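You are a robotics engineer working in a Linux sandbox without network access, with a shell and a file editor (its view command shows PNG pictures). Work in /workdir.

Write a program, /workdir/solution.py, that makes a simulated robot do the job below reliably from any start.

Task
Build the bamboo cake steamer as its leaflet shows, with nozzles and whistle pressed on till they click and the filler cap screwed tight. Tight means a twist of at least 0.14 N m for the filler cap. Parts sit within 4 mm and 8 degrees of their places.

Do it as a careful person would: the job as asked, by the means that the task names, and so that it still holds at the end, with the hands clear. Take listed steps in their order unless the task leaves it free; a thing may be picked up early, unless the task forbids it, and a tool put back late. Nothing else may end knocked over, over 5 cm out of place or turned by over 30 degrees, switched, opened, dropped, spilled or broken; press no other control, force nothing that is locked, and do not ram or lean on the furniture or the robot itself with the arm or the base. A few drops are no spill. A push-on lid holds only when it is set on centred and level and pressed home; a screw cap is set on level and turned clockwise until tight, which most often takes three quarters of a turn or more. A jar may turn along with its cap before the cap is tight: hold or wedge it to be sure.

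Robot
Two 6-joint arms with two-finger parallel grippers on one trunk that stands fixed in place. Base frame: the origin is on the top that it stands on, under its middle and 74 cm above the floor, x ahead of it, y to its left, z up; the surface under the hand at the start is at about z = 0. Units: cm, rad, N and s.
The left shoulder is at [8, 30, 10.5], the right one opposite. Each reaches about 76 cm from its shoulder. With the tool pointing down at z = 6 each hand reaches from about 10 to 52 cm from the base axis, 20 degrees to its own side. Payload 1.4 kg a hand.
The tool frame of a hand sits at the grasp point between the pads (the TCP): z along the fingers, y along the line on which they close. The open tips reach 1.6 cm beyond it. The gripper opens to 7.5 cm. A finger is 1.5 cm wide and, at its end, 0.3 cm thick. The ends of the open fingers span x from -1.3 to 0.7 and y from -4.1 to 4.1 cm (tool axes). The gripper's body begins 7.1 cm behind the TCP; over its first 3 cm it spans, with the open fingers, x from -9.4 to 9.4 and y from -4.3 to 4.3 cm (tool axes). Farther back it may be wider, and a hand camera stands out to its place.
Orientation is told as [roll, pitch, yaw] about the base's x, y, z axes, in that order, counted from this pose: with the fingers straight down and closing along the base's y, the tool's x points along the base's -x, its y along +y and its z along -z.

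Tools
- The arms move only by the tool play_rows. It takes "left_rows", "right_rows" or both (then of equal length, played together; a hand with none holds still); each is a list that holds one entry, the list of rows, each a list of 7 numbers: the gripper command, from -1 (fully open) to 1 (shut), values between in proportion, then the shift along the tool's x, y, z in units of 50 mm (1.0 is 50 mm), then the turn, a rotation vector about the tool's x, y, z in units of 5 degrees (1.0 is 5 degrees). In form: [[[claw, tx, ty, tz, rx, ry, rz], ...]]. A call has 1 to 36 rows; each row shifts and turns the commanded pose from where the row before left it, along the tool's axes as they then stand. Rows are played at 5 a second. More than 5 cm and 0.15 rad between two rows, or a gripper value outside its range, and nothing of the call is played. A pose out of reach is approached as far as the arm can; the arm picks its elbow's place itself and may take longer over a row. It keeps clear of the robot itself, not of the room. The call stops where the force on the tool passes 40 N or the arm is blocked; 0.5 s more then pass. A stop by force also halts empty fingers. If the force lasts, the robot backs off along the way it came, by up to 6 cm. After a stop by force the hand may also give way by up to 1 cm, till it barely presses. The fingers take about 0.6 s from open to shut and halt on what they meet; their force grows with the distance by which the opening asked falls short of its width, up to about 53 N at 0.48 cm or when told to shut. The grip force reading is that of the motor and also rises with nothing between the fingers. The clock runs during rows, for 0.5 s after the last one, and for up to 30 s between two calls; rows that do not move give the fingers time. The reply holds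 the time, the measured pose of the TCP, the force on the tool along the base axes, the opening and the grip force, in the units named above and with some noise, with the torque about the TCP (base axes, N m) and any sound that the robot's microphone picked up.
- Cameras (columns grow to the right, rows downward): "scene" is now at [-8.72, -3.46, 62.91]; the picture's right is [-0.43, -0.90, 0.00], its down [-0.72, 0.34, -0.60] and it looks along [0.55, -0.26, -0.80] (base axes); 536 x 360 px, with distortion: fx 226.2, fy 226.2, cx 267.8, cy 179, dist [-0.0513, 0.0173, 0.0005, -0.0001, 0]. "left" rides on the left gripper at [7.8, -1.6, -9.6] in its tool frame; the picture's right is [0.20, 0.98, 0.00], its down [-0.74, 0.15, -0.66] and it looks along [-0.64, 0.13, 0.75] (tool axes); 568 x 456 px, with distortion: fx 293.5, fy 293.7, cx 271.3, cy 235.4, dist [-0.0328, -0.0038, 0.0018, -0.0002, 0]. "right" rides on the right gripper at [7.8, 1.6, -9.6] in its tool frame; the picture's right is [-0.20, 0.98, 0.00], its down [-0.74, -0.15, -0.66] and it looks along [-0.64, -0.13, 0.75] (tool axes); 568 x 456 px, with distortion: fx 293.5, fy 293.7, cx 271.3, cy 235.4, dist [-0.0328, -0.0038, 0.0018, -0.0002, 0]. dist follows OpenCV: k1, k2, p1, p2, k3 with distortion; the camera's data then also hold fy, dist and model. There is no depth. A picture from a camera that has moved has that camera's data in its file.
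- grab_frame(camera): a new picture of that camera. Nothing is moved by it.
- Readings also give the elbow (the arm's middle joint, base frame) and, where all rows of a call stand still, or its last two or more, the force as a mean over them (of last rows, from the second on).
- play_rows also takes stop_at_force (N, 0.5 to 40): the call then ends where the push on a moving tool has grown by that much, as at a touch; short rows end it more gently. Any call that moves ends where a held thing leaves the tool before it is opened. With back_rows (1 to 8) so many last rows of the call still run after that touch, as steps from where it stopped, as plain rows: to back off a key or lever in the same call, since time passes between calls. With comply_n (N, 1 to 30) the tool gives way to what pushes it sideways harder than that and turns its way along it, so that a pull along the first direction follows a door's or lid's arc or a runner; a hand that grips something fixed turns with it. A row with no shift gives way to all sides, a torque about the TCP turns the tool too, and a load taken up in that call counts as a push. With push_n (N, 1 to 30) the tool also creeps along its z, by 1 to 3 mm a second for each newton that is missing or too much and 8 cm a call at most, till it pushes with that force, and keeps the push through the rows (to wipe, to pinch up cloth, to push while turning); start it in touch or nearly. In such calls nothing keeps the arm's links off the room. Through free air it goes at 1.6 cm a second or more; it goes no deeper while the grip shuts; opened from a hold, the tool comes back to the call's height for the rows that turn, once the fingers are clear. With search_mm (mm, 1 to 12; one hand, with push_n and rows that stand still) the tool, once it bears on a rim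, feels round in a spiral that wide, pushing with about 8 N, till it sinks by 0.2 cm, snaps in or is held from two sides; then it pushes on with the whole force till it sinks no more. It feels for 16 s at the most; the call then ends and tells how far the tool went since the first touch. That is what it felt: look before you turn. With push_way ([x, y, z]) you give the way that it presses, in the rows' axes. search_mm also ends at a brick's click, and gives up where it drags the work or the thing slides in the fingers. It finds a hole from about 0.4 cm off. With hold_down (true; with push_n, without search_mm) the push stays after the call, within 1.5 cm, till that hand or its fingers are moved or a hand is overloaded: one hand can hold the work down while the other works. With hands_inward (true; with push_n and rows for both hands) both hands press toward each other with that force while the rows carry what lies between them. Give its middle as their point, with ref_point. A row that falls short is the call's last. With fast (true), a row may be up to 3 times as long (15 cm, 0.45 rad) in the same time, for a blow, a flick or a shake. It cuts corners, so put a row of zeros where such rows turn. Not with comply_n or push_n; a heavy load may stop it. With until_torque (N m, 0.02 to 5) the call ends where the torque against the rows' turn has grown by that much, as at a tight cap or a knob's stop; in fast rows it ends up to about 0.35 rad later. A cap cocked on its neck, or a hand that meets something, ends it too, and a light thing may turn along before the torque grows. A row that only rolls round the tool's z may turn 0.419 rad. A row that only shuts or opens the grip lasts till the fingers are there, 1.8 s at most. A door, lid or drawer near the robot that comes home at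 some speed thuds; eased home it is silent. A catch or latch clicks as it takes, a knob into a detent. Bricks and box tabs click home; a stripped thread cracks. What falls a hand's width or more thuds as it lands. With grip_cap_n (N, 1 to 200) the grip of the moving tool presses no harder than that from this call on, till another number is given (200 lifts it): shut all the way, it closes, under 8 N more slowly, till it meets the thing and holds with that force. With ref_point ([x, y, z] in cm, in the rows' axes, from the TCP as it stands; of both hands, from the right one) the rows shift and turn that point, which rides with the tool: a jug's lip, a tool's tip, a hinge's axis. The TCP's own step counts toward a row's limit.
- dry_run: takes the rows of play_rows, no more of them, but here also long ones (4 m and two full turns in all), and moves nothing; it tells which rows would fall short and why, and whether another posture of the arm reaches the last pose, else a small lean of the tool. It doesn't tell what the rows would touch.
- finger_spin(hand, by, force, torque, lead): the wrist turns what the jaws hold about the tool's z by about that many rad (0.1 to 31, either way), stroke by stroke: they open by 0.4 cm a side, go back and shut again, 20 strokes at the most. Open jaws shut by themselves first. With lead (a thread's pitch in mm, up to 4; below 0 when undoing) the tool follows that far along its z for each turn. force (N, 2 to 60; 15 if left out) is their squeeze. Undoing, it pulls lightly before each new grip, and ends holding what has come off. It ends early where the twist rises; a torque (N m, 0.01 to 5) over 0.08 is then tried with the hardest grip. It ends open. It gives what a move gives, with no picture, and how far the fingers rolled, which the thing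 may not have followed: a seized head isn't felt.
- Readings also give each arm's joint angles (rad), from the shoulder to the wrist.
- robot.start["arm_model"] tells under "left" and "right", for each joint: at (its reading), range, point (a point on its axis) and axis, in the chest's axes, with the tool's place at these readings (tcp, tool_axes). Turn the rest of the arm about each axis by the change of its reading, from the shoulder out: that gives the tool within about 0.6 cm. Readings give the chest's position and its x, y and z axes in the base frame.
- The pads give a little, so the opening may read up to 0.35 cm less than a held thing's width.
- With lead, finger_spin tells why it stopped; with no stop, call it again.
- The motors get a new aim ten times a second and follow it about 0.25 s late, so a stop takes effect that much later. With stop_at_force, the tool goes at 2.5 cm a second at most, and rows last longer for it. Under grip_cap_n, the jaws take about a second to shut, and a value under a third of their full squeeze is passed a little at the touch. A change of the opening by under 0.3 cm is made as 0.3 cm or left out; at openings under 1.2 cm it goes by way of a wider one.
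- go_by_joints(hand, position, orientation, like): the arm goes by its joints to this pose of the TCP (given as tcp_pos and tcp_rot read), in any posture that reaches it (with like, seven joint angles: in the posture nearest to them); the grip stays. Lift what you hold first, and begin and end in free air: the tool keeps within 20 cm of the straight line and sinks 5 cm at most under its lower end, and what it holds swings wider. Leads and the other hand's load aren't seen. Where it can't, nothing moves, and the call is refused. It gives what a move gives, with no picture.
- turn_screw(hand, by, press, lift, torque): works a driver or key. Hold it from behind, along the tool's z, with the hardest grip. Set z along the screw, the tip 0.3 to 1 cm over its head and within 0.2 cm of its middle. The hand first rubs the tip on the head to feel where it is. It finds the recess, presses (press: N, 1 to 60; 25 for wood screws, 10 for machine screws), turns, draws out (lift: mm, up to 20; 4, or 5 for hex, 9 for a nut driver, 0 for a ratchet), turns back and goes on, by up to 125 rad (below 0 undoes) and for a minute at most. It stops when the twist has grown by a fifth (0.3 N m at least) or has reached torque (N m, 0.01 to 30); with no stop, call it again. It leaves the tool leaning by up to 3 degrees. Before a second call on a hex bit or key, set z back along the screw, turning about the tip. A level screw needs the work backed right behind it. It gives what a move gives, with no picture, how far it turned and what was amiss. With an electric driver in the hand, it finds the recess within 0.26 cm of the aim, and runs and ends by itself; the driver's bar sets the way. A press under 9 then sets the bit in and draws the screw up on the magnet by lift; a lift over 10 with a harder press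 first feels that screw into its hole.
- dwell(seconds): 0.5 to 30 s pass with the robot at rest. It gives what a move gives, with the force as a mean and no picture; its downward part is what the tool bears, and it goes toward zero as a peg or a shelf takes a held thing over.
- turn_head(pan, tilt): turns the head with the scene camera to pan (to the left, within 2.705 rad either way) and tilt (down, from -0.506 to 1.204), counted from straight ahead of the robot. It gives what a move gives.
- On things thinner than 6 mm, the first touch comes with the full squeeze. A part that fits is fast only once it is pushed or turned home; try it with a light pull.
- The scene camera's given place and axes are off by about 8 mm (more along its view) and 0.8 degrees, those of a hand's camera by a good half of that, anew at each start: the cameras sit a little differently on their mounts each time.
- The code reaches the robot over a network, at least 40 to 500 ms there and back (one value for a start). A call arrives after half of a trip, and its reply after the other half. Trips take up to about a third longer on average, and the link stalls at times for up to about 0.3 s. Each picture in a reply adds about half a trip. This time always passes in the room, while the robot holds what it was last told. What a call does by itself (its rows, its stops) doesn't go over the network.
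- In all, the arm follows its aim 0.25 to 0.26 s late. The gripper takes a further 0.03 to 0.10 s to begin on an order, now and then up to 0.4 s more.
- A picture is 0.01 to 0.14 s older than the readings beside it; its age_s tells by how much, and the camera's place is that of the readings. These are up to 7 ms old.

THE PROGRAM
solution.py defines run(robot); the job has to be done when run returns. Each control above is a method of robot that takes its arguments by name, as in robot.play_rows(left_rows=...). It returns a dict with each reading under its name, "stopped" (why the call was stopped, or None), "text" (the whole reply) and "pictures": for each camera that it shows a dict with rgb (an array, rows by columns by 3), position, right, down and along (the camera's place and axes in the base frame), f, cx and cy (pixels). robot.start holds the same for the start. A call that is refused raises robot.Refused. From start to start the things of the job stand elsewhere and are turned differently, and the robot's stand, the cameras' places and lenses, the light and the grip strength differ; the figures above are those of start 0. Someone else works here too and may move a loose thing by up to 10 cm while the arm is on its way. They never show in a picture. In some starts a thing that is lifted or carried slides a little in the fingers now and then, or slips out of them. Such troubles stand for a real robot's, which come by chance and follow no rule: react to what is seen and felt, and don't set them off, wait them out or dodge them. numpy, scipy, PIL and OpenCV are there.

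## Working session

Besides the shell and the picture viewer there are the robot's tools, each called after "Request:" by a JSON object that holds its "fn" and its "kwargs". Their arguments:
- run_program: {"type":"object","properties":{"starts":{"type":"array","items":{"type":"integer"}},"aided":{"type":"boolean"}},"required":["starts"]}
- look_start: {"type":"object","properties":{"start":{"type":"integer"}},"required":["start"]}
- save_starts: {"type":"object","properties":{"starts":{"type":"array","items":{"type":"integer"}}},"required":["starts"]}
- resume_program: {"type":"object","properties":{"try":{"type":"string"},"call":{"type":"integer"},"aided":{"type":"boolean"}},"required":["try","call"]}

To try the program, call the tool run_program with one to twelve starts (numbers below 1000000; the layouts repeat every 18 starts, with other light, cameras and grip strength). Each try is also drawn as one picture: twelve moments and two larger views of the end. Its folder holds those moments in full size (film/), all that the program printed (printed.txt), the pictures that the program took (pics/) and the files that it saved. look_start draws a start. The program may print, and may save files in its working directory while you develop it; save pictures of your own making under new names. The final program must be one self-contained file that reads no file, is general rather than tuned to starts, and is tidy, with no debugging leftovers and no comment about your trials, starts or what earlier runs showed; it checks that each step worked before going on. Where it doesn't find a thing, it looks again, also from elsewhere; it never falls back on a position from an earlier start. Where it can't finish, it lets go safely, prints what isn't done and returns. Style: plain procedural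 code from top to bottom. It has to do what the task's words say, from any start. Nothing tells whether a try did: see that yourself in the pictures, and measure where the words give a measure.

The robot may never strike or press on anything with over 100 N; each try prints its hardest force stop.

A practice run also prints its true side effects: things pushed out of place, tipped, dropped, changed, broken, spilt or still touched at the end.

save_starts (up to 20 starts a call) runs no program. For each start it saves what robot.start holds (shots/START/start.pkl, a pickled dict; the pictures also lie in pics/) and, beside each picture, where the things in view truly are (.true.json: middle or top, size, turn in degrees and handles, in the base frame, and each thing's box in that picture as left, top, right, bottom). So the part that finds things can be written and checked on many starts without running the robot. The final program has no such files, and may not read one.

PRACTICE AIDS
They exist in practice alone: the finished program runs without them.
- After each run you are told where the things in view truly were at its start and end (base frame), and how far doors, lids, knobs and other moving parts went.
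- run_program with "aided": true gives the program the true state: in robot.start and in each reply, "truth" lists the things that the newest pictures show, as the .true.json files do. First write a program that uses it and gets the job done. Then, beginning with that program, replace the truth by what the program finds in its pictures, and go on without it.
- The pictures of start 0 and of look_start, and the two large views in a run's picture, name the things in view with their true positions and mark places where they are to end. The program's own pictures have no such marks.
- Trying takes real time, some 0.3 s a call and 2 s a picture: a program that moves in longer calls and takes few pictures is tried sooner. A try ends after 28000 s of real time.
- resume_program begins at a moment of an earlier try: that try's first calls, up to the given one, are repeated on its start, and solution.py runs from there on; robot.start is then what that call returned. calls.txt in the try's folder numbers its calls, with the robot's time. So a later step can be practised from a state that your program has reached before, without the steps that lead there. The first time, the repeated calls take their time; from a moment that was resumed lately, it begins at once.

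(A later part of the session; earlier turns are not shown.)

Request:
{"fn": "run_program", "kwargs": {"starts": [198,201,202,203,204,205,207,208,211,212,213,214]}}

```text
start 198: the program ran to its end; ended at 910 s after 504 calls; force stops 0; side effects: none; picture: runs/039_start198/film.png
truly, at the start (base frame, cm): steamer boiler middle [36.0, -33.8, 4.0], turned 176.0 degrees; steam deck middle [20.8, 1.5, 2.6], turned -83.0 degrees; sieve cup middle [12.2, -49.2, 1.6], turned -105.0 degrees; bamboo tube middle [34.4, 14.0, 3.5], turned -83.0 degrees; tube stopper middle [40.3, -49.2, 2.0], turned -90.0 degrees; sieve cup middle [32.3, -56.4, 2.0], turned -90.0 degrees; bamboo tube middle [35.3, 6.9, 3.5], turned -83.0 degrees; tube stopper middle [40.3, -56.4, 2.0], turned -90.0 degrees; sieve cup middle [14.3, -62.0, 1.6], turned -72.0 degrees; bamboo tube middle [36.1, -0.3, 3.5], turned -83.0 degrees; tube stopper middle [40.3, -63.6, 2.0], turned -90.0 degrees; sieve cup middle [32.3, -70.8, 2.0], turned -90.0 degrees; bamboo tube middle [50.9, -15.2, 3.1], turned 93.0 degrees; tube stopper middle [40.3, -70.8, 2.0], turned -90.0 degrees; push rod middle [48.1, -68.0, 4.5], turned -90.0 degrees; steam nozzle middle [26.2, -47.0, 2.0], turned 55.0 degrees
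truly, at the end (base frame, cm): steamer boiler middle [36.0, -33.8, 4.0], turned 176.0 degrees; steam deck middle [36.1, -33.8, 9.4], turned 176.0 degrees; sieve cup middle [33.1, -30.0, 11.5], turned -8.0 degrees; bamboo tube middle [46.2, -30.9, 15.0], turned -148.0 degrees; tube stopper middle [39.7, -30.5, 18.9], turned -84.0 degrees; sieve cup middle [26.5, -29.5, 11.5], turned -40.0 degrees; bamboo tube middle [26.5, -29.5, 15.0], turned -131.0 degrees; tube stopper middle [33.1, -29.9, 18.9], turned -44.0 degrees; sieve cup middle [39.7, -30.5, 11.5], turned 5.0 degrees; bamboo tube middle [39.7, -30.5, 15.0], turned -136.0 degrees; tube stopper middle [26.5, -29.5, 18.9], turned -33.0 degrees; sieve cup middle [46.3, -31.0, 11.5], turned -32.0 degrees; bamboo tube middle [33.1, -29.9, 15.0], turned 83.0 degrees; tube stopper middle [46.2, -30.9, 18.9], turned -44.0 degrees; push rod middle [30.7, -38.3, 12.4], turned -66.0 degrees; steam nozzle middle [26.5, -29.5, 9.9], turned -84.0 degrees
The steamer is built.

start 201: the program ran to its end; ended at 888 s after 485 calls; force stops 0; side effects: none; picture: runs/039_start201/film.png
truly, at the start (base frame, cm): steamer boiler middle [31.7, 12.3, 4.0], turned 92.0 degrees; steam deck middle [24.5, 44.4, 2.6], turned -94.0 degrees; sieve cup middle [32.3, -9.2, 2.0], turned -90.0 degrees; bamboo tube middle [40.3, 54.1, 3.5], turned -94.0 degrees; tube stopper middle [40.3, -9.2, 2.0], turned -90.0 degrees; sieve cup middle [32.3, -16.4, 2.0], turned -90.0 degrees; bamboo tube middle [39.7, 46.9, 3.5], turned -94.0 degrees; tube stopper middle [40.3, -16.4, 2.0], turned -90.0 degrees; sieve cup middle [32.3, -23.6, 2.0], turned -90.0 degrees; bamboo tube middle [39.2, 39.7, 3.5], turned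 -94.0 degrees; tube stopper middle [40.3, -23.6, 2.0], turned -90.0 degrees; sieve cup middle [32.3, -30.8, 2.0], turned -90.0 degrees; bamboo tube middle [45.1, 10.2, 3.1], turned -165.0 degrees; tube stopper middle [40.3, -30.8, 2.0], turned -90.0 degrees; push rod middle [48.1, -28.0, 4.5], turned -90.0 degrees; steam nozzle middle [18.9, -6.1, 1.6], turned 72.0 degrees
truly, at the end (base frame, cm): steamer boiler middle [31.7, 12.3, 4.0], turned 91.0 degrees; steam deck middle [31.7, 12.3, 9.4], turned -89.0 degrees; sieve cup middle [27.9, 22.2, 11.5], turned -119.0 degrees; bamboo tube middle [28.0, 9.1, 15.0], turned -178.0 degrees; tube stopper middle [28.0, 15.6, 18.9], turned -106.0 degrees; sieve cup middle [28.0, 15.5, 11.5], turned -78.0 degrees; bamboo tube middle [28.2, 2.3, 15.0], turned -172.0 degrees; tube stopper middle [28.1, 22.2, 18.9], turned -54.0 degrees; sieve cup middle [28.2, 2.3, 11.5], turned -87.0 degrees; bamboo tube middle [28.0, 22.3, 15.0], turned -129.0 degrees; tube stopper middle [28.3, 2.3, 18.9], turned -45.0 degrees; sieve cup middle [28.1, 9.0, 11.5], turned -26.0 degrees; bamboo tube middle [27.9, 15.7, 15.0], turned -115.0 degrees; tube stopper middle [28.1, 9.1, 18.9], turned -29.0 degrees; push rod middle [36.5, 7.4, 12.4], turned -37.0 degrees; steam nozzle middle [28.0, 15.5, 9.9], turned 101.0 degrees
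Setback: things have changed round the nozzle
The steamer is built.

start 202: the program ran to its end; ended at 750 s after 473 calls; force stops 0; side effects: none; picture: runs/039_start202/film.png
truly, at the start (base frame, cm): steamer boiler middle [32.1, 6.0, 4.0], turned 149.0 degrees; steam deck middle [22.1, 42.8, 2.6], turned -92.0 degrees; sieve cup middle [27.3, -14.2, 2.0], turned -90.0 degrees; bamboo tube middle [37.4, 53.2, 3.5], turned -92.0 degrees; tube stopper middle [35.3, -14.2, 2.0], turned -90.0 degrees; sieve cup middle [9.8, -15.1, 1.6], turned -8.0 degrees; bamboo tube middle [37.2, 46.0, 3.5], turned -92.0 degrees; tube stopper middle [35.3, -21.4, 2.0], turned -90.0 degrees; sieve cup middle [27.6, -27.2, 2.0], turned 82.0 degrees; bamboo tube middle [37.0, 38.8, 3.5], turned -92.0 degrees; tube stopper middle [35.3, -28.6, 2.0], turned -90.0 degrees; sieve cup middle [27.3, -35.8, 2.0], turned -90.0 degrees; bamboo tube middle [40.8, 33.2, 3.5], turned -82.0 degrees; tube stopper middle [35.3, -35.8, 2.0], turned -90.0 degrees; push rod middle [43.1, -33.0, 4.5], turned -90.0 degrees; steam nozzle middle [24.1, -20.8, 2.0], turned 29.0 degrees
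truly, at the end (base frame, cm): steamer boiler middle [32.1, 6.0, 4.0], turned 149.0 degrees; steam deck middle [32.2, 6.0, 9.4], turned -31.0 degrees; sieve cup middle [33.2, 1.2, 11.5], turned -82.0 degrees; bamboo tube middle [33.1, 1.1, 15.0], turned -176.0 degrees; tube stopper middle [33.0, 1.2, 18.9], turned -91.0 degrees; sieve cup middle [27.5, 4.6, 11.5], turned 62.0 degrees; bamboo tube middle [27.4, 4.6, 15.0], turned -174.0 degrees; tube stopper middle [21.9, 8.0, 18.9], turned -42.0 degrees; sieve cup middle [38.8, -2.3, 11.5], turned 103.0 degrees; bamboo tube middle [38.7, -2.2, 15.0], turned -149.0 degrees; tube stopper middle [38.9, -2.1, 18.9], turned -50.0 degrees; sieve cup middle [21.9, 8.1, 11.5], turned 1.0 degrees; bamboo tube middle [21.8, 8.0, 15.0], turned -145.0 degrees; tube stopper middle [27.5, 4.6, 18.9], turned -21.0 degrees; push rod middle [38.9, 7.4, 12.4], turned -43.0 degrees; steam nozzle middle [38.8, -2.3, 9.9], turned 50.0 degrees
The steamer is built.

start 203: the program ran to its end; ended at 883 s after 516 calls; force stops 0; side effects: none; picture: runs/039_start203/film.png
truly, at the start (base frame, cm): steamer boiler middle [33.9, 15.9, 4.0], turned -92.0 degrees; steam deck middle [26.6, 48.8, 2.6], turned -83.0 degrees; sieve cup middle [11.9, -7.2, 1.6], turned -101.0 degrees; tube stopper middle [40.3, -4.2, 2.0], turned -90.0 degrees; sieve cup middle [31.0, -15.7, 2.0], turned 103.0 degrees; bamboo tube middle [41.0, 54.3, 3.5], turned -83.0 degrees; tube stopper middle [40.3, -11.4, 2.0], turned -90.0 degrees; sieve cup middle [17.6, -18.5, 1.6], turned 110.0 degrees; bamboo tube middle [41.9, 47.2, 3.5], turned -83.0 degrees; tube stopper middle [40.3, -18.6, 2.0], turned -90.0 degrees; sieve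 cup middle [32.3, -25.8, 2.0], turned -90.0 degrees; bamboo tube middle [50.6, 16.0, 3.1], turned 108.0 degrees; tube stopper middle [40.3, -25.8, 2.0], turned -90.0 degrees; push rod middle [48.1, -23.0, 4.5], turned -90.0 degrees; steam nozzle middle [31.9, -8.3, 2.0], turned -79.0 degrees; steam nozzle middle [24.1, -8.4, 2.0], turned -77.0 degrees
truly, at the end (base frame, cm): steamer boiler middle [33.9, 15.9, 4.0], turned -92.0 degrees; steam deck middle [34.0, 16.0, 9.4], turned 88.0 degrees; sieve cup middle [37.7, 19.1, 11.5], turned -45.0 degrees; bamboo tube middle [38.1, 25.7, 15.0], turned -144.0 degrees; tube stopper middle [37.7, 19.1, 18.9], turned -92.0 degrees; sieve cup middle [38.0, 25.7, 11.5], turned 128.0 degrees; bamboo tube middle [37.7, 19.0, 15.0], turned -134.0 degrees; tube stopper middle [38.2, 25.7, 18.9], turned -53.0 degrees; sieve cup middle [37.4, 12.5, 11.5], turned 123.0 degrees; bamboo tube middle [37.4, 12.4, 15.0], turned -138.0 degrees; tube stopper middle [37.5, 12.4, 18.9], turned -64.0 degrees; sieve cup middle [37.2, 5.9, 11.5], turned -47.0 degrees; bamboo tube middle [37.4, 6.0, 15.0], turned 135.0 degrees; tube stopper middle [37.4, 6.0, 18.9], turned -50.0 degrees; push rod middle [29.4, 21.2, 12.4], turned 3.0 degrees; steam nozzle middle [37.7, 19.1, 9.9], turned -48.0 degrees
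The steamer is built.

start 204: the program ran to its end; ended at 834 s after 512 calls; force stops 0; side effects: none; picture: runs/039_start204/film.png
truly, at the start (base frame, cm): steamer boiler middle [27.4, 11.1, 4.0], turned 152.0 degrees; steam deck middle [24.3, 46.9, 2.6], turned -92.0 degrees; sieve cup middle [32.4, -12.6, 2.0], turned 136.0 degrees; bamboo tube middle [39.7, 57.1, 3.5], turned -92.0 degrees; tube stopper middle [40.3, -9.2, 2.0], turned -90.0 degrees; sieve cup middle [10.1, -13.9, 1.6], turned -10.0 degrees; bamboo tube middle [39.5, 49.9, 3.5], turned -92.0 degrees; tube stopper middle [40.3, -16.4, 2.0], turned -90.0 degrees; sieve cup middle [17.4, -12.9, 1.6], turned -168.0 degrees; bamboo tube middle [39.2, 42.7, 3.5], turned -92.0 degrees; tube stopper middle [40.3, -23.6, 2.0], turned -90.0 degrees; sieve cup middle [32.3, -30.8, 2.0], turned -90.0 degrees; bamboo tube middle [48.0, 24.5, 3.1], turned -38.0 degrees; tube stopper middle [40.3, -30.8, 2.0], turned -90.0 degrees; push rod middle [48.1, -28.0, 4.5], turned -90.0 degrees; steam nozzle middle [30.7, -22.2, 2.0], turned 92.0 degrees
truly, at the end (base frame, cm): steamer boiler middle [27.4, 11.1, 4.0], turned 152.0 degrees; steam deck middle [27.4, 11.2, 9.4], turned -29.0 degrees; sieve cup middle [16.9, 12.8, 11.5], turned 170.0 degrees; bamboo tube middle [34.3, 3.2, 15.0], turned -177.0 degrees; tube stopper middle [34.3, 3.2, 18.9], turned -107.0 degrees; sieve cup middle [22.7, 9.6, 11.5], turned 37.0 degrees; bamboo tube middle [16.9, 12.6, 15.0], turned 179.0 degrees; tube stopper middle [16.9, 12.7, 18.9], turned -38.0 degrees; sieve cup middle [28.5, 6.4, 11.5], turned -98.0 degrees; bamboo tube middle [28.5, 6.5, 15.0], turned -158.0 degrees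; tube stopper middle [28.6, 6.5, 18.9], turned -39.0 degrees; sieve cup middle [34.4, 3.3, 11.5], turned -40.0 degrees; bamboo tube middle [22.7, 9.6, 15.0], turned -75.0 degrees; tube stopper middle [22.7, 9.7, 18.9], turned -17.0 degrees; push rod middle [34.0, 12.9, 12.4], turned -33.0 degrees; steam nozzle middle [34.3, 3.3, 9.9], turned 178.0 degrees
The steamer is built.

start 205: the program ran to its end; ended at 809 s after 476 calls; force stops 0; side effects: none; picture: runs/039_start205/film.png
truly, at the start (base frame, cm): steamer boiler middle [29.8, -24.2, 4.0], turned -9.0 degrees; steam deck middle [26.7, 5.2, 2.6], turned -83.0 degrees; sieve cup middle [28.4, -46.9, 2.0], turned 95.0 degrees; bamboo tube middle [40.2, 17.8, 3.5], turned -83.0 degrees; tube stopper middle [40.3, -49.2, 2.0], turned -90.0 degrees; sieve cup middle [9.1, -47.7, 1.6], turned -161.0 degrees; bamboo tube middle [41.1, 10.6, 3.5], turned -83.0 degrees; tube stopper middle [40.3, -56.4, 2.0], turned -90.0 degrees; sieve cup middle [16.8, -68.7, 1.6], turned -169.0 degrees; bamboo tube middle [42.0, 3.5, 3.5], turned -83.0 degrees; tube stopper middle [40.3, -63.6, 2.0], turned -90.0 degrees; sieve cup middle [32.3, -70.8, 2.0], turned -90.0 degrees; bamboo tube middle [39.5, -4.1, 3.5], turned 123.0 degrees; tube stopper middle [40.3, -70.8, 2.0], turned -90.0 degrees; push rod middle [48.1, -68.0, 4.5], turned -90.0 degrees; steam nozzle middle [21.8, -50.4, 2.0], turned -30.0 degrees
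truly, at the end (base frame, cm): steamer boiler middle [29.8, -24.1, 4.0], turned -9.0 degrees; steam deck middle [29.7, -24.1, 9.4], turned 170.0 degrees; sieve cup middle [27.0, -20.0, 11.5], turned 134.0 degrees; bamboo tube middle [20.6, -18.8, 15.0], turned -100.0 degrees; tube stopper middle [40.1, -22.3, 18.9], turned -53.0 degrees; sieve cup middle [20.6, -18.9, 11.5], turned -35.0 degrees; bamboo tube middle [33.6, -21.0, 15.0], turned -121.0 degrees; tube stopper middle [27.0, -19.9, 18.9], turned -20.0 degrees; sieve cup middle [33.6, -21.1, 11.5], turned -70.0 degrees; bamboo tube middle [40.0, -22.3, 15.0], turned -112.0 degrees; tube stopper middle [33.6, -21.1, 18.9], turned -21.0 degrees; sieve cup middle [40.1, -22.2, 11.5], turned -27.0 degrees; bamboo tube middle [27.0, -19.9, 15.0], turned 116.0 degrees; tube stopper middle [20.5, -18.8, 18.9], turned -2.0 degrees; push rod middle [24.1, -28.0, 12.4], turned -50.0 degrees; steam nozzle middle [33.6, -21.1, 9.9], turned 40.0 degrees
The steamer is built.

start 207: the program ran to its end; ended at 1059 s after 532 calls; force stops 0; side effects: none; picture: runs/039_start207/film.png
truly, at the start (base frame, cm): steamer boiler middle [22.3, 2.5, 4.0], turned 31.0 degrees; steam deck middle [24.8, 35.8, 2.6], turned -94.0 degrees; sieve cup middle [12.5, -17.0, 1.6], turned -39.0 degrees; bamboo tube middle [40.6, 45.5, 3.5], turned -94.0 degrees; tube stopper middle [35.3, -19.2, 2.0], turned -90.0 degrees; sieve cup middle [27.3, -26.4, 2.0], turned -90.0 degrees; bamboo tube middle [40.0, 38.3, 3.5], turned -94.0 degrees; tube stopper middle [35.3, -26.4, 2.0], turned -90.0 degrees; sieve cup middle [27.3, -33.6, 2.0], turned -90.0 degrees; bamboo tube middle [39.5, 31.1, 3.5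], turned -94.0 degrees; tube stopper middle [35.3, -33.6, 2.0], turned -90.0 degrees; sieve cup middle [27.3, -40.8, 2.0], turned -90.0 degrees; bamboo tube middle [44.5, 13.1, 3.1], turned -125.0 degrees; tube stopper middle [35.3, -40.8, 2.0], turned -90.0 degrees; push rod middle [43.1, -38.0, 4.5], turned -90.0 degrees; steam nozzle middle [24.6, -19.5, 2.0], turned -110.0 degrees
truly, at the end (base frame, cm): steamer boiler middle [22.3, 2.5, 4.0], turned 31.0 degrees; steam deck middle [22.4, 2.6, 9.4], turned -149.0 degrees; sieve cup middle [23.3, 7.5, 11.5], turned -6.0 degrees; bamboo tube middle [23.2, 7.5, 15.0], turned 171.0 degrees; tube stopper middle [23.3, 7.4, 18.9], turned -53.0 degrees; sieve cup middle [29.0, 10.9, 11.5], turned -15.0 degrees; bamboo tube middle [12.1, 0.7, 15.0], turned 162.0 degrees; tube stopper middle [12.0, 0.7, 18.9], turned -18.0 degrees; sieve cup middle [17.6, 4.0, 11.5], turned 29.0 degrees; bamboo tube middle [17.6, 4.0, 15.0], turned -165.0 degrees; tube stopper middle [17.7, 4.1, 18.9], turned -9.0 degrees; sieve cup middle [12.0, 0.7, 11.5], turned 33.0 degrees; bamboo tube middle [29.1, 10.9, 15.0], turned -147.0 degrees; tube stopper middle [29.0, 11.0, 18.9], turned -8.0 degrees; push rod middle [20.5, -4.0, 12.4], turned -20.0 degrees; steam nozzle middle [12.0, 0.6, 9.9], turned 0.0 degrees
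Setback: a move was cut short
The steamer is built.

start 208: the program ran to its end; ended at 841 s after 511 calls; force stops 0; side effects: none; picture: runs/039_start208/film.png
truly, at the start (base frame, cm): steamer boiler middle [34.8, 10.6, 4.0], turned 162.0 degrees; steam deck middle [27.9, 45.6, 2.6], turned -96.0 degrees; sieve cup middle [30.9, -8.2, 2.0], turned -70.0 degrees; bamboo tube middle [43.8, 54.9, 3.5], turned -96.0 degrees; tube stopper middle [40.3, -9.2, 2.0], turned -90.0 degrees; sieve cup middle [32.2, -22.2, 2.0], turned -73.0 degrees; bamboo tube middle [43.1, 47.7, 3.5], turned -96.0 degrees; tube stopper middle [40.3, -16.4, 2.0], turned -90.0 degrees; sieve cup middle [10.2, -7.5, 1.6], turned 141.0 degrees; bamboo tube middle [42.4, 40.6, 3.5], turned -96.0 degrees; tube stopper middle [40.3, -23.6, 2.0], turned -90.0 degrees; sieve cup middle [32.3, -30.8, 2.0], turned -90.0 degrees; bamboo tube middle [38.5, 27.1, 3.1], turned -2.0 degrees; tube stopper middle [40.3, -30.8, 2.0], turned -90.0 degrees; push rod middle [48.1, -28.0, 4.5], turned -90.0 degrees; steam nozzle middle [23.1, -12.2, 2.0], turned -42.0 degrees
truly, at the end (base frame, cm): steamer boiler middle [34.8, 10.6, 4.0], turned 162.0 degrees; steam deck middle [34.7, 10.7, 9.4], turned -18.0 degrees; sieve cup middle [43.0, 4.1, 11.5], turned -52.0 degrees; bamboo tube middle [36.8, 6.2, 15.0], turned -163.0 degrees; tube stopper middle [36.7, 6.2, 18.9], turned -76.0 degrees; sieve cup middle [30.4, 8.3, 11.5], turned -67.0 degrees; bamboo tube middle [30.4, 8.3, 15.0], turned -160.0 degrees; tube stopper middle [43.0, 4.0, 18.9], turned -79.0 degrees; sieve cup middle [36.7, 6.3, 11.5], turned -178.0 degrees; bamboo tube middle [43.0, 4.1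, 15.0], turned -154.0 degrees; tube stopper middle [30.5, 8.3, 18.9], turned -37.0 degrees; sieve cup middle [24.2, 10.4, 11.5], turned -18.0 degrees; bamboo tube middle [24.1, 10.4, 15.0], turned -45.0 degrees; tube stopper middle [24.1, 10.4, 18.9], turned -18.0 degrees; push rod middle [41.0, 13.6, 12.4], turned 1.0 degrees; steam nozzle middle [30.5, 8.3, 9.9], turned 36.0 degrees
Setback: things have changed round the nozzle
The steamer is built.

start 211: the program ran to its end; ended at 834 s after 474 calls; force stops 0; side effects: none; picture: runs/039_start211/film.png
truly, at the start (base frame, cm): steamer boiler middle [28.6, 12.1, 4.0], turned 4.0 degrees; steam deck middle [28.0, 44.7, 2.6], turned -98.0 degrees; sieve cup middle [32.3, -9.2, 2.0], turned -90.0 degrees; bamboo tube middle [44.4, 53.3, 3.5], turned -98.0 degrees; tube stopper middle [40.3, -9.2, 2.0], turned -90.0 degrees; sieve cup middle [25.5, -8.9, 2.0], turned -8.0 degrees; bamboo tube middle [43.4, 46.2, 3.5], turned -98.0 degrees; tube stopper middle [40.3, -16.4, 2.0], turned -90.0 degrees; sieve cup middle [17.7, -20.1, 1.6], turned 0.0 degrees; bamboo tube middle [42.4, 39.0, 3.5], turned -98.0 degrees; tube stopper middle [40.3, -23.6, 2.0], turned -90.0 degrees; sieve cup middle [32.3, -30.8, 2.0], turned -90.0 degrees; bamboo tube middle [48.4, 23.0, 3.1], turned -165.0 degrees; tube stopper middle [40.3, -30.8, 2.0], turned -90.0 degrees; push rod middle [48.1, -28.0, 4.5], turned -90.0 degrees; steam nozzle middle [4.9, -12.0, 1.6], turned -145.0 degrees
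truly, at the end (base frame, cm): steamer boiler middle [28.6, 12.1, 4.0], turned 4.0 degrees; steam deck middle [28.6, 12.1, 9.4], turned -176.0 degrees; sieve cup middle [38.3, 16.4, 11.5], turned -69.0 degrees; bamboo tube middle [38.3, 16.4, 15.0], turned -162.0 degrees; tube stopper middle [38.3, 16.3, 18.9], turned -71.0 degrees; sieve cup middle [31.8, 15.9, 11.5], turned 34.0 degrees; bamboo tube middle [31.8, 15.9, 15.0], turned -152.0 degrees; tube stopper middle [31.9, 15.9, 18.9], turned -65.0 degrees; sieve cup middle [25.1, 15.6, 11.5], turned 36.0 degrees; bamboo tube middle [25.1, 15.7, 15.0], turned -152.0 degrees; tube stopper middle [25.2, 15.7, 18.9], turned -34.0 degrees; sieve cup middle [18.6, 15.1, 11.5], turned -16.0 degrees; bamboo tube middle [18.6, 15.2, 15.0], turned 158.0 degrees; tube stopper middle [18.6, 15.3, 18.9], turned -12.0 degrees; push rod middle [24.0, 7.0, 12.4], turned -26.0 degrees; steam nozzle middle [38.3, 16.4, 9.9], turned 96.0 degrees
The steamer is built.

start 212: the program ran to its end; ended at 1041 s after 575 calls; force stops 0; side effects: none; picture: runs/039_start212/film.png
truly, at the start (base frame, cm): steamer boiler middle [23.3, 16.9, 4.0], turned 84.0 degrees; steam deck middle [21.4, 51.0, 2.6], turned -84.0 degrees; sieve cup middle [19.2, -17.6, 2.0], turned -155.0 degrees; bamboo tube middle [35.2, 63.3, 3.5], turned -84.0 degrees; tube stopper middle [35.3, -4.2, 2.0], turned -90.0 degrees; sieve cup middle [27.3, -11.4, 2.0], turned -90.0 degrees; tube stopper middle [35.3, -11.4, 2.0], turned -90.0 degrees; sieve cup middle [26.6, -18.0, 2.0], turned 76.0 degrees; bamboo tube middle [36.7, 49.0, 3.5], turned -84.0 degrees; tube stopper middle [35.3, -18.6, 2.0], turned -90.0 degrees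; sieve cup middle [27.3, -25.8, 2.0], turned -90.0 degrees; bamboo tube middle [41.7, 20.1, 3.1], turned -91.0 degrees; tube stopper middle [35.3, -25.8, 2.0], turned -90.0 degrees; push rod middle [43.1, -23.0, 4.5], turned -90.0 degrees; steam nozzle middle [25.7, -4.9, 2.0], turned -117.0 degrees; steam nozzle middle [10.0, -8.9, 1.6], turned -137.0 degrees
truly, at the end (base frame, cm): steamer boiler middle [23.3, 16.9, 4.0], turned 84.0 degrees; steam deck middle [23.3, 17.0, 9.4], turned 83.0 degrees; sieve cup middle [28.1, 26.5, 11.5], turned -121.0 degrees; bamboo tube middle [27.3, 19.9, 15.0], turned -160.0 degrees; tube stopper middle [27.2, 20.0, 18.9], turned -86.0 degrees; sieve cup middle [26.5, 13.3, 11.5], turned -61.0 degrees; bamboo tube middle [25.8, 6.7, 15.0], turned -173.0 degrees; tube stopper middle [26.5, 13.3, 18.9], turned -75.0 degrees; sieve cup middle [27.3, 19.8, 11.5], turned 84.0 degrees; bamboo tube middle [28.1, 26.3, 15.0], turned 175.0 degrees; tube stopper middle [28.1, 26.4, 18.9], turned -37.0 degrees; sieve cup middle [25.7, 6.7, 11.5], turned -28.0 degrees; bamboo tube middle [26.5, 13.4, 15.0], turned -82.0 degrees; tube stopper middle [25.9, 6.8, 18.9], turned -39.0 degrees; push rod middle [19.1, 22.5, 12.4], turned -30.0 degrees; steam nozzle middle [28.1, 26.4, 9.9], turned -60.0 degrees
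Setback: things have changed round the whistle
Setback: a move was cut short
The steamer is built.

start 213: the program ran to its end; ended at 1065 s after 523 calls; force stops 0; side effects: none; picture: runs/039_start213/film.png
truly, at the start (base frame, cm): steamer boiler middle [27.6, 10.0, 4.0], turned 21.0 degrees; steam deck middle [24.5, 42.2, 2.6], turned -85.0 degrees; sieve cup middle [31.8, -13.9, 2.0], turned 97.0 degrees; bamboo tube middle [38.5, 54.2, 3.5], turned -85.0 degrees; tube stopper middle [40.3, -9.2, 2.0], turned -90.0 degrees; sieve cup middle [14.4, -6.8, 1.6], turned 162.0 degrees; bamboo tube middle [39.1, 47.0, 3.5], turned -85.0 degrees; tube stopper middle [40.3, -16.4, 2.0], turned -90.0 degrees; sieve cup middle [25.6, -24.4, 2.0], turned 3.0 degrees; bamboo tube middle [39.8, 39.9, 3.5], turned -85.0 degrees; tube stopper middle [40.3, -23.6, 2.0], turned -90.0 degrees; sieve cup middle [32.3, -30.8, 2.0], turned -90.0 degrees; bamboo tube middle [51.1, 8.5, 3.1], turned -94.0 degrees; tube stopper middle [40.3, -30.8, 2.0], turned -90.0 degrees; push rod middle [48.1, -28.0, 4.5], turned -90.0 degrees; steam nozzle middle [13.8, -20.0, 1.6], turned 4.0 degrees
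truly, at the end (base frame, cm): steamer boiler middle [27.7, 10.0, 4.0], turned 21.0 degrees; steam deck middle [27.7, 10.0, 9.4], turned 21.0 degrees; sieve cup middle [32.1, 7.8, 11.5], turned 118.0 degrees; bamboo tube middle [25.8, 5.5, 15.0], turned -174.0 degrees; tube stopper middle [38.4, 10.1, 18.9], turned -79.0 degrees; sieve cup middle [38.3, 10.1, 11.5], turned -136.0 degrees; bamboo tube middle [38.3, 10.2, 15.0], turned -151.0 degrees; tube stopper middle [32.2, 8.0, 18.9], turned -59.0 degrees; sieve cup middle [19.8, 3.2, 11.5], turned 53.0 degrees; bamboo tube middle [32.1, 7.9, 15.0], turned -144.0 degrees; tube stopper middle [25.9, 5.6, 18.9], turned -37.0 degrees; sieve cup middle [25.9, 5.5, 11.5], turned -40.0 degrees; bamboo tube middle [19.9, 3.3, 15.0], turned -115.0 degrees; tube stopper middle [19.8, 3.3, 18.9], turned -19.0 degrees; push rod middle [30.7, 16.4, 12.4], turned -2.0 degrees; steam nozzle middle [38.3, 10.1, 9.9], turned -128.0 degrees
The steamer is built.

start 214: the program ran to its end; ended at 1059 s after 534 calls; force stops 0; side effects: none; picture: runs/039_start214/film.png
truly, at the start (base frame, cm): steamer boiler middle [30.1, 17.3, 4.0], turned -91.0 degrees; steam deck middle [16.4, 52.0, 2.6], turned -90.0 degrees; sieve cup middle [9.7, -1.4, 1.6], turned -84.0 degrees; bamboo tube middle [31.4, 62.8, 3.5], turned -90.0 degrees; tube stopper middle [35.3, -4.2, 2.0], turned -90.0 degrees; sieve cup middle [19.9, -10.6, 2.0], turned -118.0 degrees; bamboo tube middle [31.4, 55.6, 3.5], turned -90.0 degrees; tube stopper middle [35.3, -11.4, 2.0], turned -90.0 degrees; sieve cup middle [23.9, -18.0, 2.0], turned -177.0 degrees; bamboo tube middle [31.4, 48.4, 3.5], turned -90.0 degrees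; tube stopper middle [35.3, -18.6, 2.0], turned -90.0 degrees; sieve cup middle [27.3, -25.8, 2.0], turned -90.0 degrees; bamboo tube middle [44.6, 21.0, 3.1], turned -85.0 degrees; tube stopper middle [35.3, -25.8, 2.0], turned -90.0 degrees; push rod middle [43.1, -23.0, 4.5], turned -90.0 degrees; steam nozzle middle [7.7, -8.3, 1.6], turned -136.0 degrees
truly, at the end (base frame, cm): steamer boiler middle [30.1, 17.3, 4.0], turned -91.0 degrees; steam deck middle [30.1, 17.3, 9.4], turned -92.0 degrees; sieve cup middle [26.5, 14.1, 11.5], turned -165.0 degrees; bamboo tube middle [26.2, 7.7, 15.0], turned 166.0 degrees; tube stopper middle [26.6, 20.8, 18.9], turned -80.0 degrees; sieve cup middle [26.7, 20.8, 11.5], turned -70.0 degrees; bamboo tube middle [26.9, 27.4, 15.0], turned -154.0 degrees; tube stopper middle [26.4, 14.1, 18.9], turned -71.0 degrees; sieve cup middle [26.8, 27.4, 11.5], turned -140.0 degrees; bamboo tube middle [26.5, 14.2, 15.0], turned -172.0 degrees; tube stopper middle [27.0, 27.5, 18.9], turned -41.0 degrees; sieve cup middle [26.2, 7.6, 11.5], turned -30.0 degrees; bamboo tube middle [26.7, 20.8, 15.0], turned -126.0 degrees; tube stopper middle [26.3, 7.7, 18.9], turned -41.0 degrees; push rod middle [34.8, 12.2, 12.4], turned -47.0 degrees; steam nozzle middle [26.6, 20.7, 9.9], turned -67.0 degrees
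Setback: things have changed round the tube
The steamer is built.
```

```bash
cd /workdir; ls runs/039_start207 | head; for s in 198 201 202 203 204 205 207 208 211 212 213 214; do echo == $s; grep -c . runs/039_start$s/calls.txt; grep -n -i -E "left the|leaves|slip|blocked|out of reach|thud|crack|fell" runs/039_start$s/calls.txt | cut -c1-260 | head -5; done; head -20 runs/039_start207/calls.txt | cut -c1-200
```

```text
calls.txt
film
film.png
pics
printed.txt
solution.py
== 198
504
== 201
485
== 202
473
== 203
516
== 204
512
== 205
476
== 207
532
== 208
511
== 211
474
== 212
575
== 213
523
== 214
534
1 0.9 s dry_run
2 3.8 s play_rows
3 4.6 s dry_run
4 7.5 s play_rows
5 8.3 s dry_run
6 14.1 s play_rows
7 14.5 s grab_frame
8 21.2 s dry_run
9 24.8 s play_rows
10 25.2 s grab_frame
11 26.5 s dry_run
12 30.2 s play_rows
13 31.0 s dry_run
14 36.8 s play_rows
15 37.2 s grab_frame
16 38.6 s dry_run
17 40.5 s play_rows
18 40.8 s grab_frame
19 42.3 s dry_run
20 46.3 s play_rows
```

View /workdir/runs/039_start212/film.png

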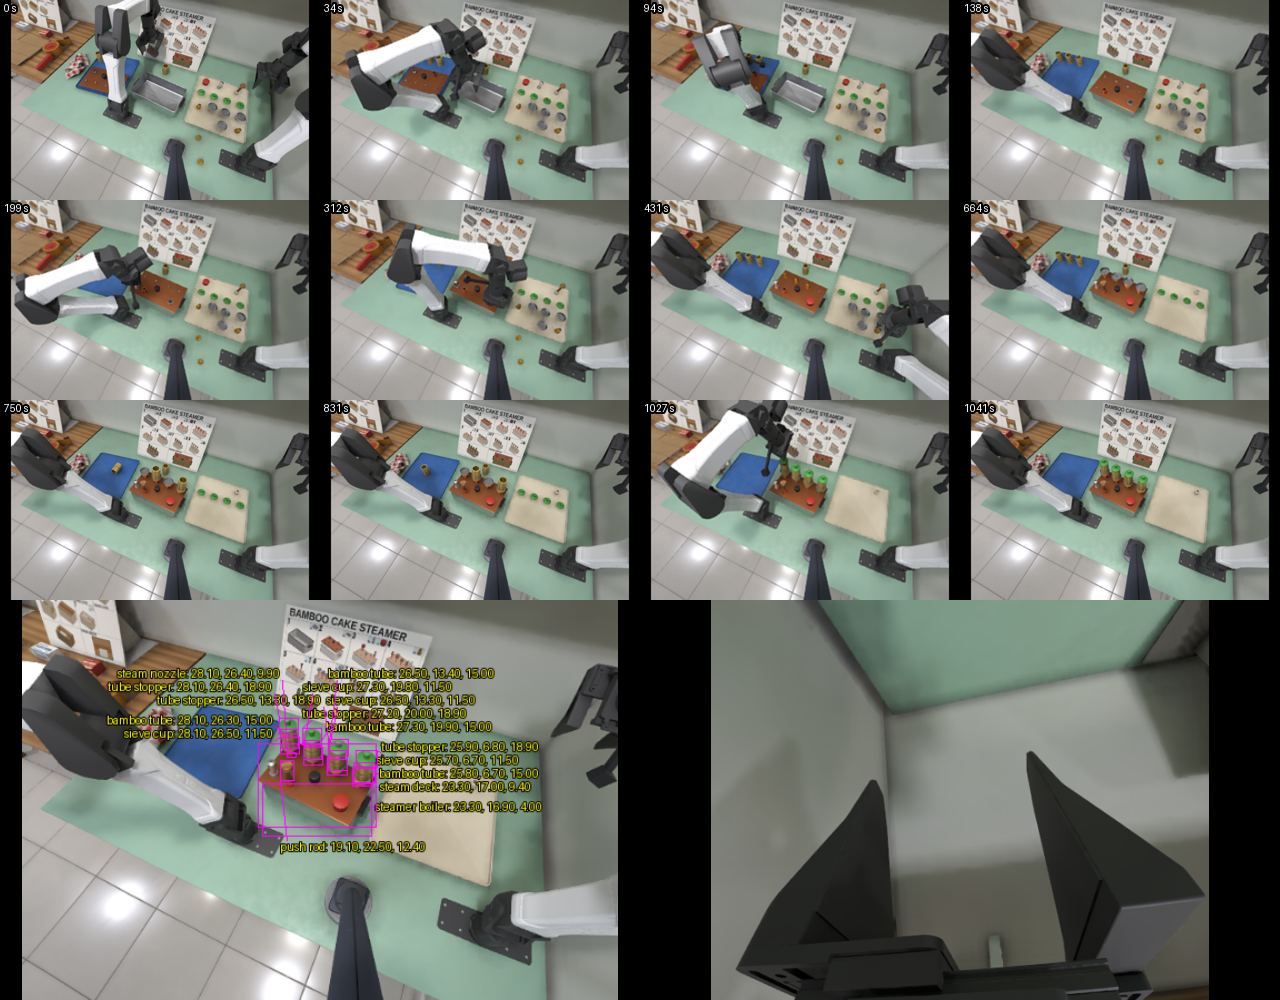

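View /workdir/runs/039_start207/film.png

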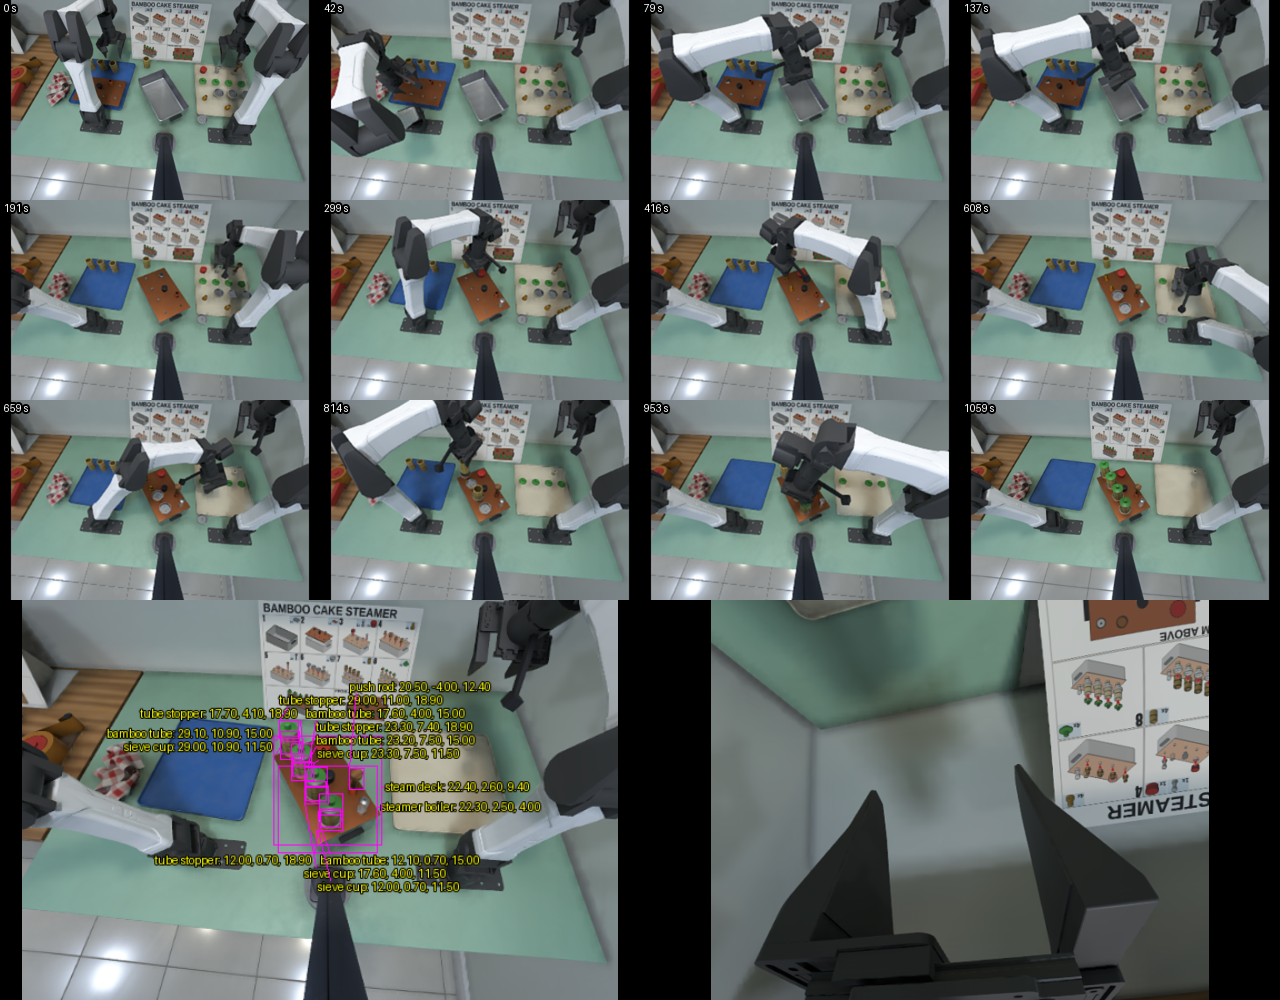

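```bash
cd /workdir && for s in 207 212; do echo == $s; ls runs/039_start$s/pics | grep png | tr '\n' ' ' | cut -c1-3000; echo; cat runs/039_start$s/printed.txt; done; awk '$2>715 && $2<840' runs/039_start212/calls.txt | tr '\n' ';'
```

```text
== 207
000_left.png 000_right.png 000_scene.png 009_scene.png 013_scene.png 020_left.png 023_left.png 027_left.png 031_left.png 037_scene.png 042_left.png 044_left.png 052_right.png 056_right.png 060_right.png 064_right.png 066_right.png 070_scene.png 073_right.png 080_left.png 084_left.png 090_scene.png 094_left.png 096_left.png 103_left.png 111_right.png 118_right.png 121_right.png 129_right.png 132_right.png 139_right.png 141_right.png 150_right.png 157_left.png 189_left.png 196_right.png 203_right.png 205_right.png 213_right.png 217_right.png 223_right.png 225_right.png 227_right.png 237_right.png 240_right.png 247_right.png 249_right.png 259_right.png 262_right.png 268_right.png 271_right.png 280_right.png 283_right.png 290_right.png 292_right.png 297_right.png 300_right.png 307_right.png 309_right.png 315_right.png 319_right.png 325_right.png 327_right.png 333_right.png 337_right.png 347_scene.png 348_scene.png 351_right.png 354_right.png 362_left.png 366_left.png 374_left.png 377_left.png 384_left.png 386_left.png 391_left.png 397_right.png 404_right.png 406_right.png 413_right.png 419_left.png 426_left.png 428_left.png 436_left.png 439_left.png 446_left.png 448_left.png 455_left.png 458_left.png 464_left.png 466_left.png 475_left.png 478_left.png 484_left.png 486_left.png 505_left.png 511_right.png 518_right.png 520_right.png 526_right.png 529_right.png 535_right.png 537_right.png 544_right.png 547_right.png 554_right.png 556_right.png 563_right.png 566_right.png 572_right.png 574_right.png 581_right.png 584_scene.png 585_scene.png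 

Setback: a move was cut short
The steamer is built.
== 212
000_left.png 000_right.png 000_scene.png 009_scene.png 013_left.png 017_left.png 021_left.png 024_left.png 027_left.png 033_right.png 037_right.png 041_right.png 045_right.png 047_right.png 054_left.png 059_left.png 065_scene.png 070_left.png 073_left.png 081_left.png 090_right.png 093_scene.png 099_left.png 106_left.png 108_left.png 125_left.png 129_left.png 136_left.png 138_left.png 147_left.png 150_left.png 183_left.png 187_left.png 195_left.png 197_left.png 206_left.png 209_left.png 216_left.png 218_left.png 227_left.png 231_left.png 238_left.png 240_left.png 250_left.png 257_right.png 263_right.png 265_right.png 275_right.png 278_right.png 284_right.png 286_right.png 294_right.png 301_left.png 308_left.png 310_left.png 317_left.png 321_left.png 328_left.png 330_left.png 335_left.png 338_left.png 346_left.png 348_left.png 357_left.png 361_left.png 368_left.png 370_left.png 378_left.png 384_right.png 391_right.png 393_right.png 399_right.png 406_left.png 412_left.png 414_left.png 420_left.png 424_left.png 431_left.png 433_left.png 440_left.png 443_left.png 454_scene.png 455_scene.png 458_left.png 461_left.png 464_left.png 469_left.png 478_left.png 482_left.png 485_left.png 490_left.png 499_left.png 502_scene.png 505_left.png 509_left.png 516_left.png 518_left.png 525_left.png 529_left.png 535_left.png 537_left.png 542_left.png 546_left.png 552_left.png 554_left.png 562_left.png 565_left.png 572_left.png 574_left.png 580_left.png 586_right.png 593_right.png 595_right.png 600_right.png 607_left.png 614_left.png 616_left.png 623_left.png 626_scene.png 627_scene.png 

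Setback: things have changed round the whistle
Setback: a move was cut short
The steamer is built.
386 716.3 s play_rows;387 716.6 s grab_frame;388 718.0 s play_rows;389 719.1 s play_rows;390 720.3 s play_rows;391 722.8 s play_rows;392 724.3 s play_rows;393 725.9 s play_rows;394 726.1 s grab_frame;395 727.5 s dry_run;396 732.2 s play_rows;397 732.5 s grab_frame;398 735.3 s play_rows;399 736.9 s play_rows;400 738.4 s play_rows;401 739.0 s dry_run;402 740.4 s play_rows;403 741.9 s play_rows;404 743.7 s play_rows;405 744.3 s dry_run;406 749.4 s play_rows;407 749.6 s grab_frame;408 750.4 s grab_frame;409 751.6 s dry_run;410 756.4 s play_rows;411 756.6 s grab_frame;412 759.6 s dry_run;413 762.3 s play_rows;414 762.6 s grab_frame;415 763.8 s dry_run;416 765.9 s play_rows;417 766.2 s grab_frame;418 769.1 s play_rows;419 770.2 s play_rows;420 771.9 s play_rows;421 773.5 s play_rows;422 773.7 s grab_frame;423 775.0 s dry_run;424 779.1 s play_rows;425 780.5 s play_rows;426 781.7 s play_rows;427 782.8 s play_rows;428 784.5 s play_rows;429 786.0 s play_rows;430 787.8 s play_rows;431 788.0 s grab_frame;432 790.4 s dry_run;433 794.1 s play_rows;434 794.4 s grab_frame;435 795.5 s dry_run;436 800.6 s play_rows;437 800.9 s grab_frame;438 803.8 s play_rows;439 804.9 s play_rows;440 806.7 s play_rows;441 808.2 s play_rows;442 808.4 s grab_frame;443 809.7 s dry_run;444 815.8 s play_rows;445 817.2 s play_rows;446 818.3 s play_rows;447 819.5 s play_rows;448 821.3 s play_rows;449 823.0 s play_rows;450 824.7 s play_rows;451 825.0 s grab_frame;452 825.8 s dry_run;453 830.7 s play_rows;454 830.9 s grab_frame;455 832.3 s dry_run;456 837.2 s play_rows;457 837.4 s grab_frame;
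```

```bash
cd /workdir && python3 - <<'E'
from PIL import Image
A=[('207','337_right'),('207','347_scene'),('207','351_right'),('207','354_right'),('212','443_left'),('212','454_scene'),('212','461_left'),('212','505_left')]
W=Image.new('RGB',(4*400,2*322))
for i,(s,n) in enumerate(A):
    im=Image.open(f'runs/039_start{s}/pics/{n}.png').convert('RGB'); im.thumbnail((400,322)); W.paste(im,((i%4)*400,(i//4)*322))
W.save('v/a.png')
E
awk '$2>590 && $2<660' runs/039_start207/calls.txt | tr '\n' ';'
```

```text
283 591.8 s play_rows;284 592.2 s grab_frame;285 593.8 s play_rows;286 595.1 s play_rows;287 598.0 s play_rows;288 599.6 s play_rows;289 601.3 s play_rows;290 601.6 s grab_frame;291 603.1 s dry_run;292 608.3 s play_rows;293 608.7 s grab_frame;294 611.7 s play_rows;295 613.3 s play_rows;296 615.0 s play_rows;297 615.8 s dry_run;298 617.5 s play_rows;299 619.1 s play_rows;300 621.0 s play_rows;301 621.7 s dry_run;302 624.4 s play_rows;303 624.7 s grab_frame;304 625.6 s grab_frame;305 627.3 s dry_run;306 630.3 s play_rows;307 630.7 s grab_frame;308 639.7 s dry_run;309 641.9 s play_rows;310 642.3 s grab_frame;311 643.6 s dry_run;312 646.7 s play_rows;313 648.4 s play_rows;314 649.1 s dry_run;315 657.1 s play_rows;316 659.2 s play_rows;317 659.5 s grab_frame;
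```

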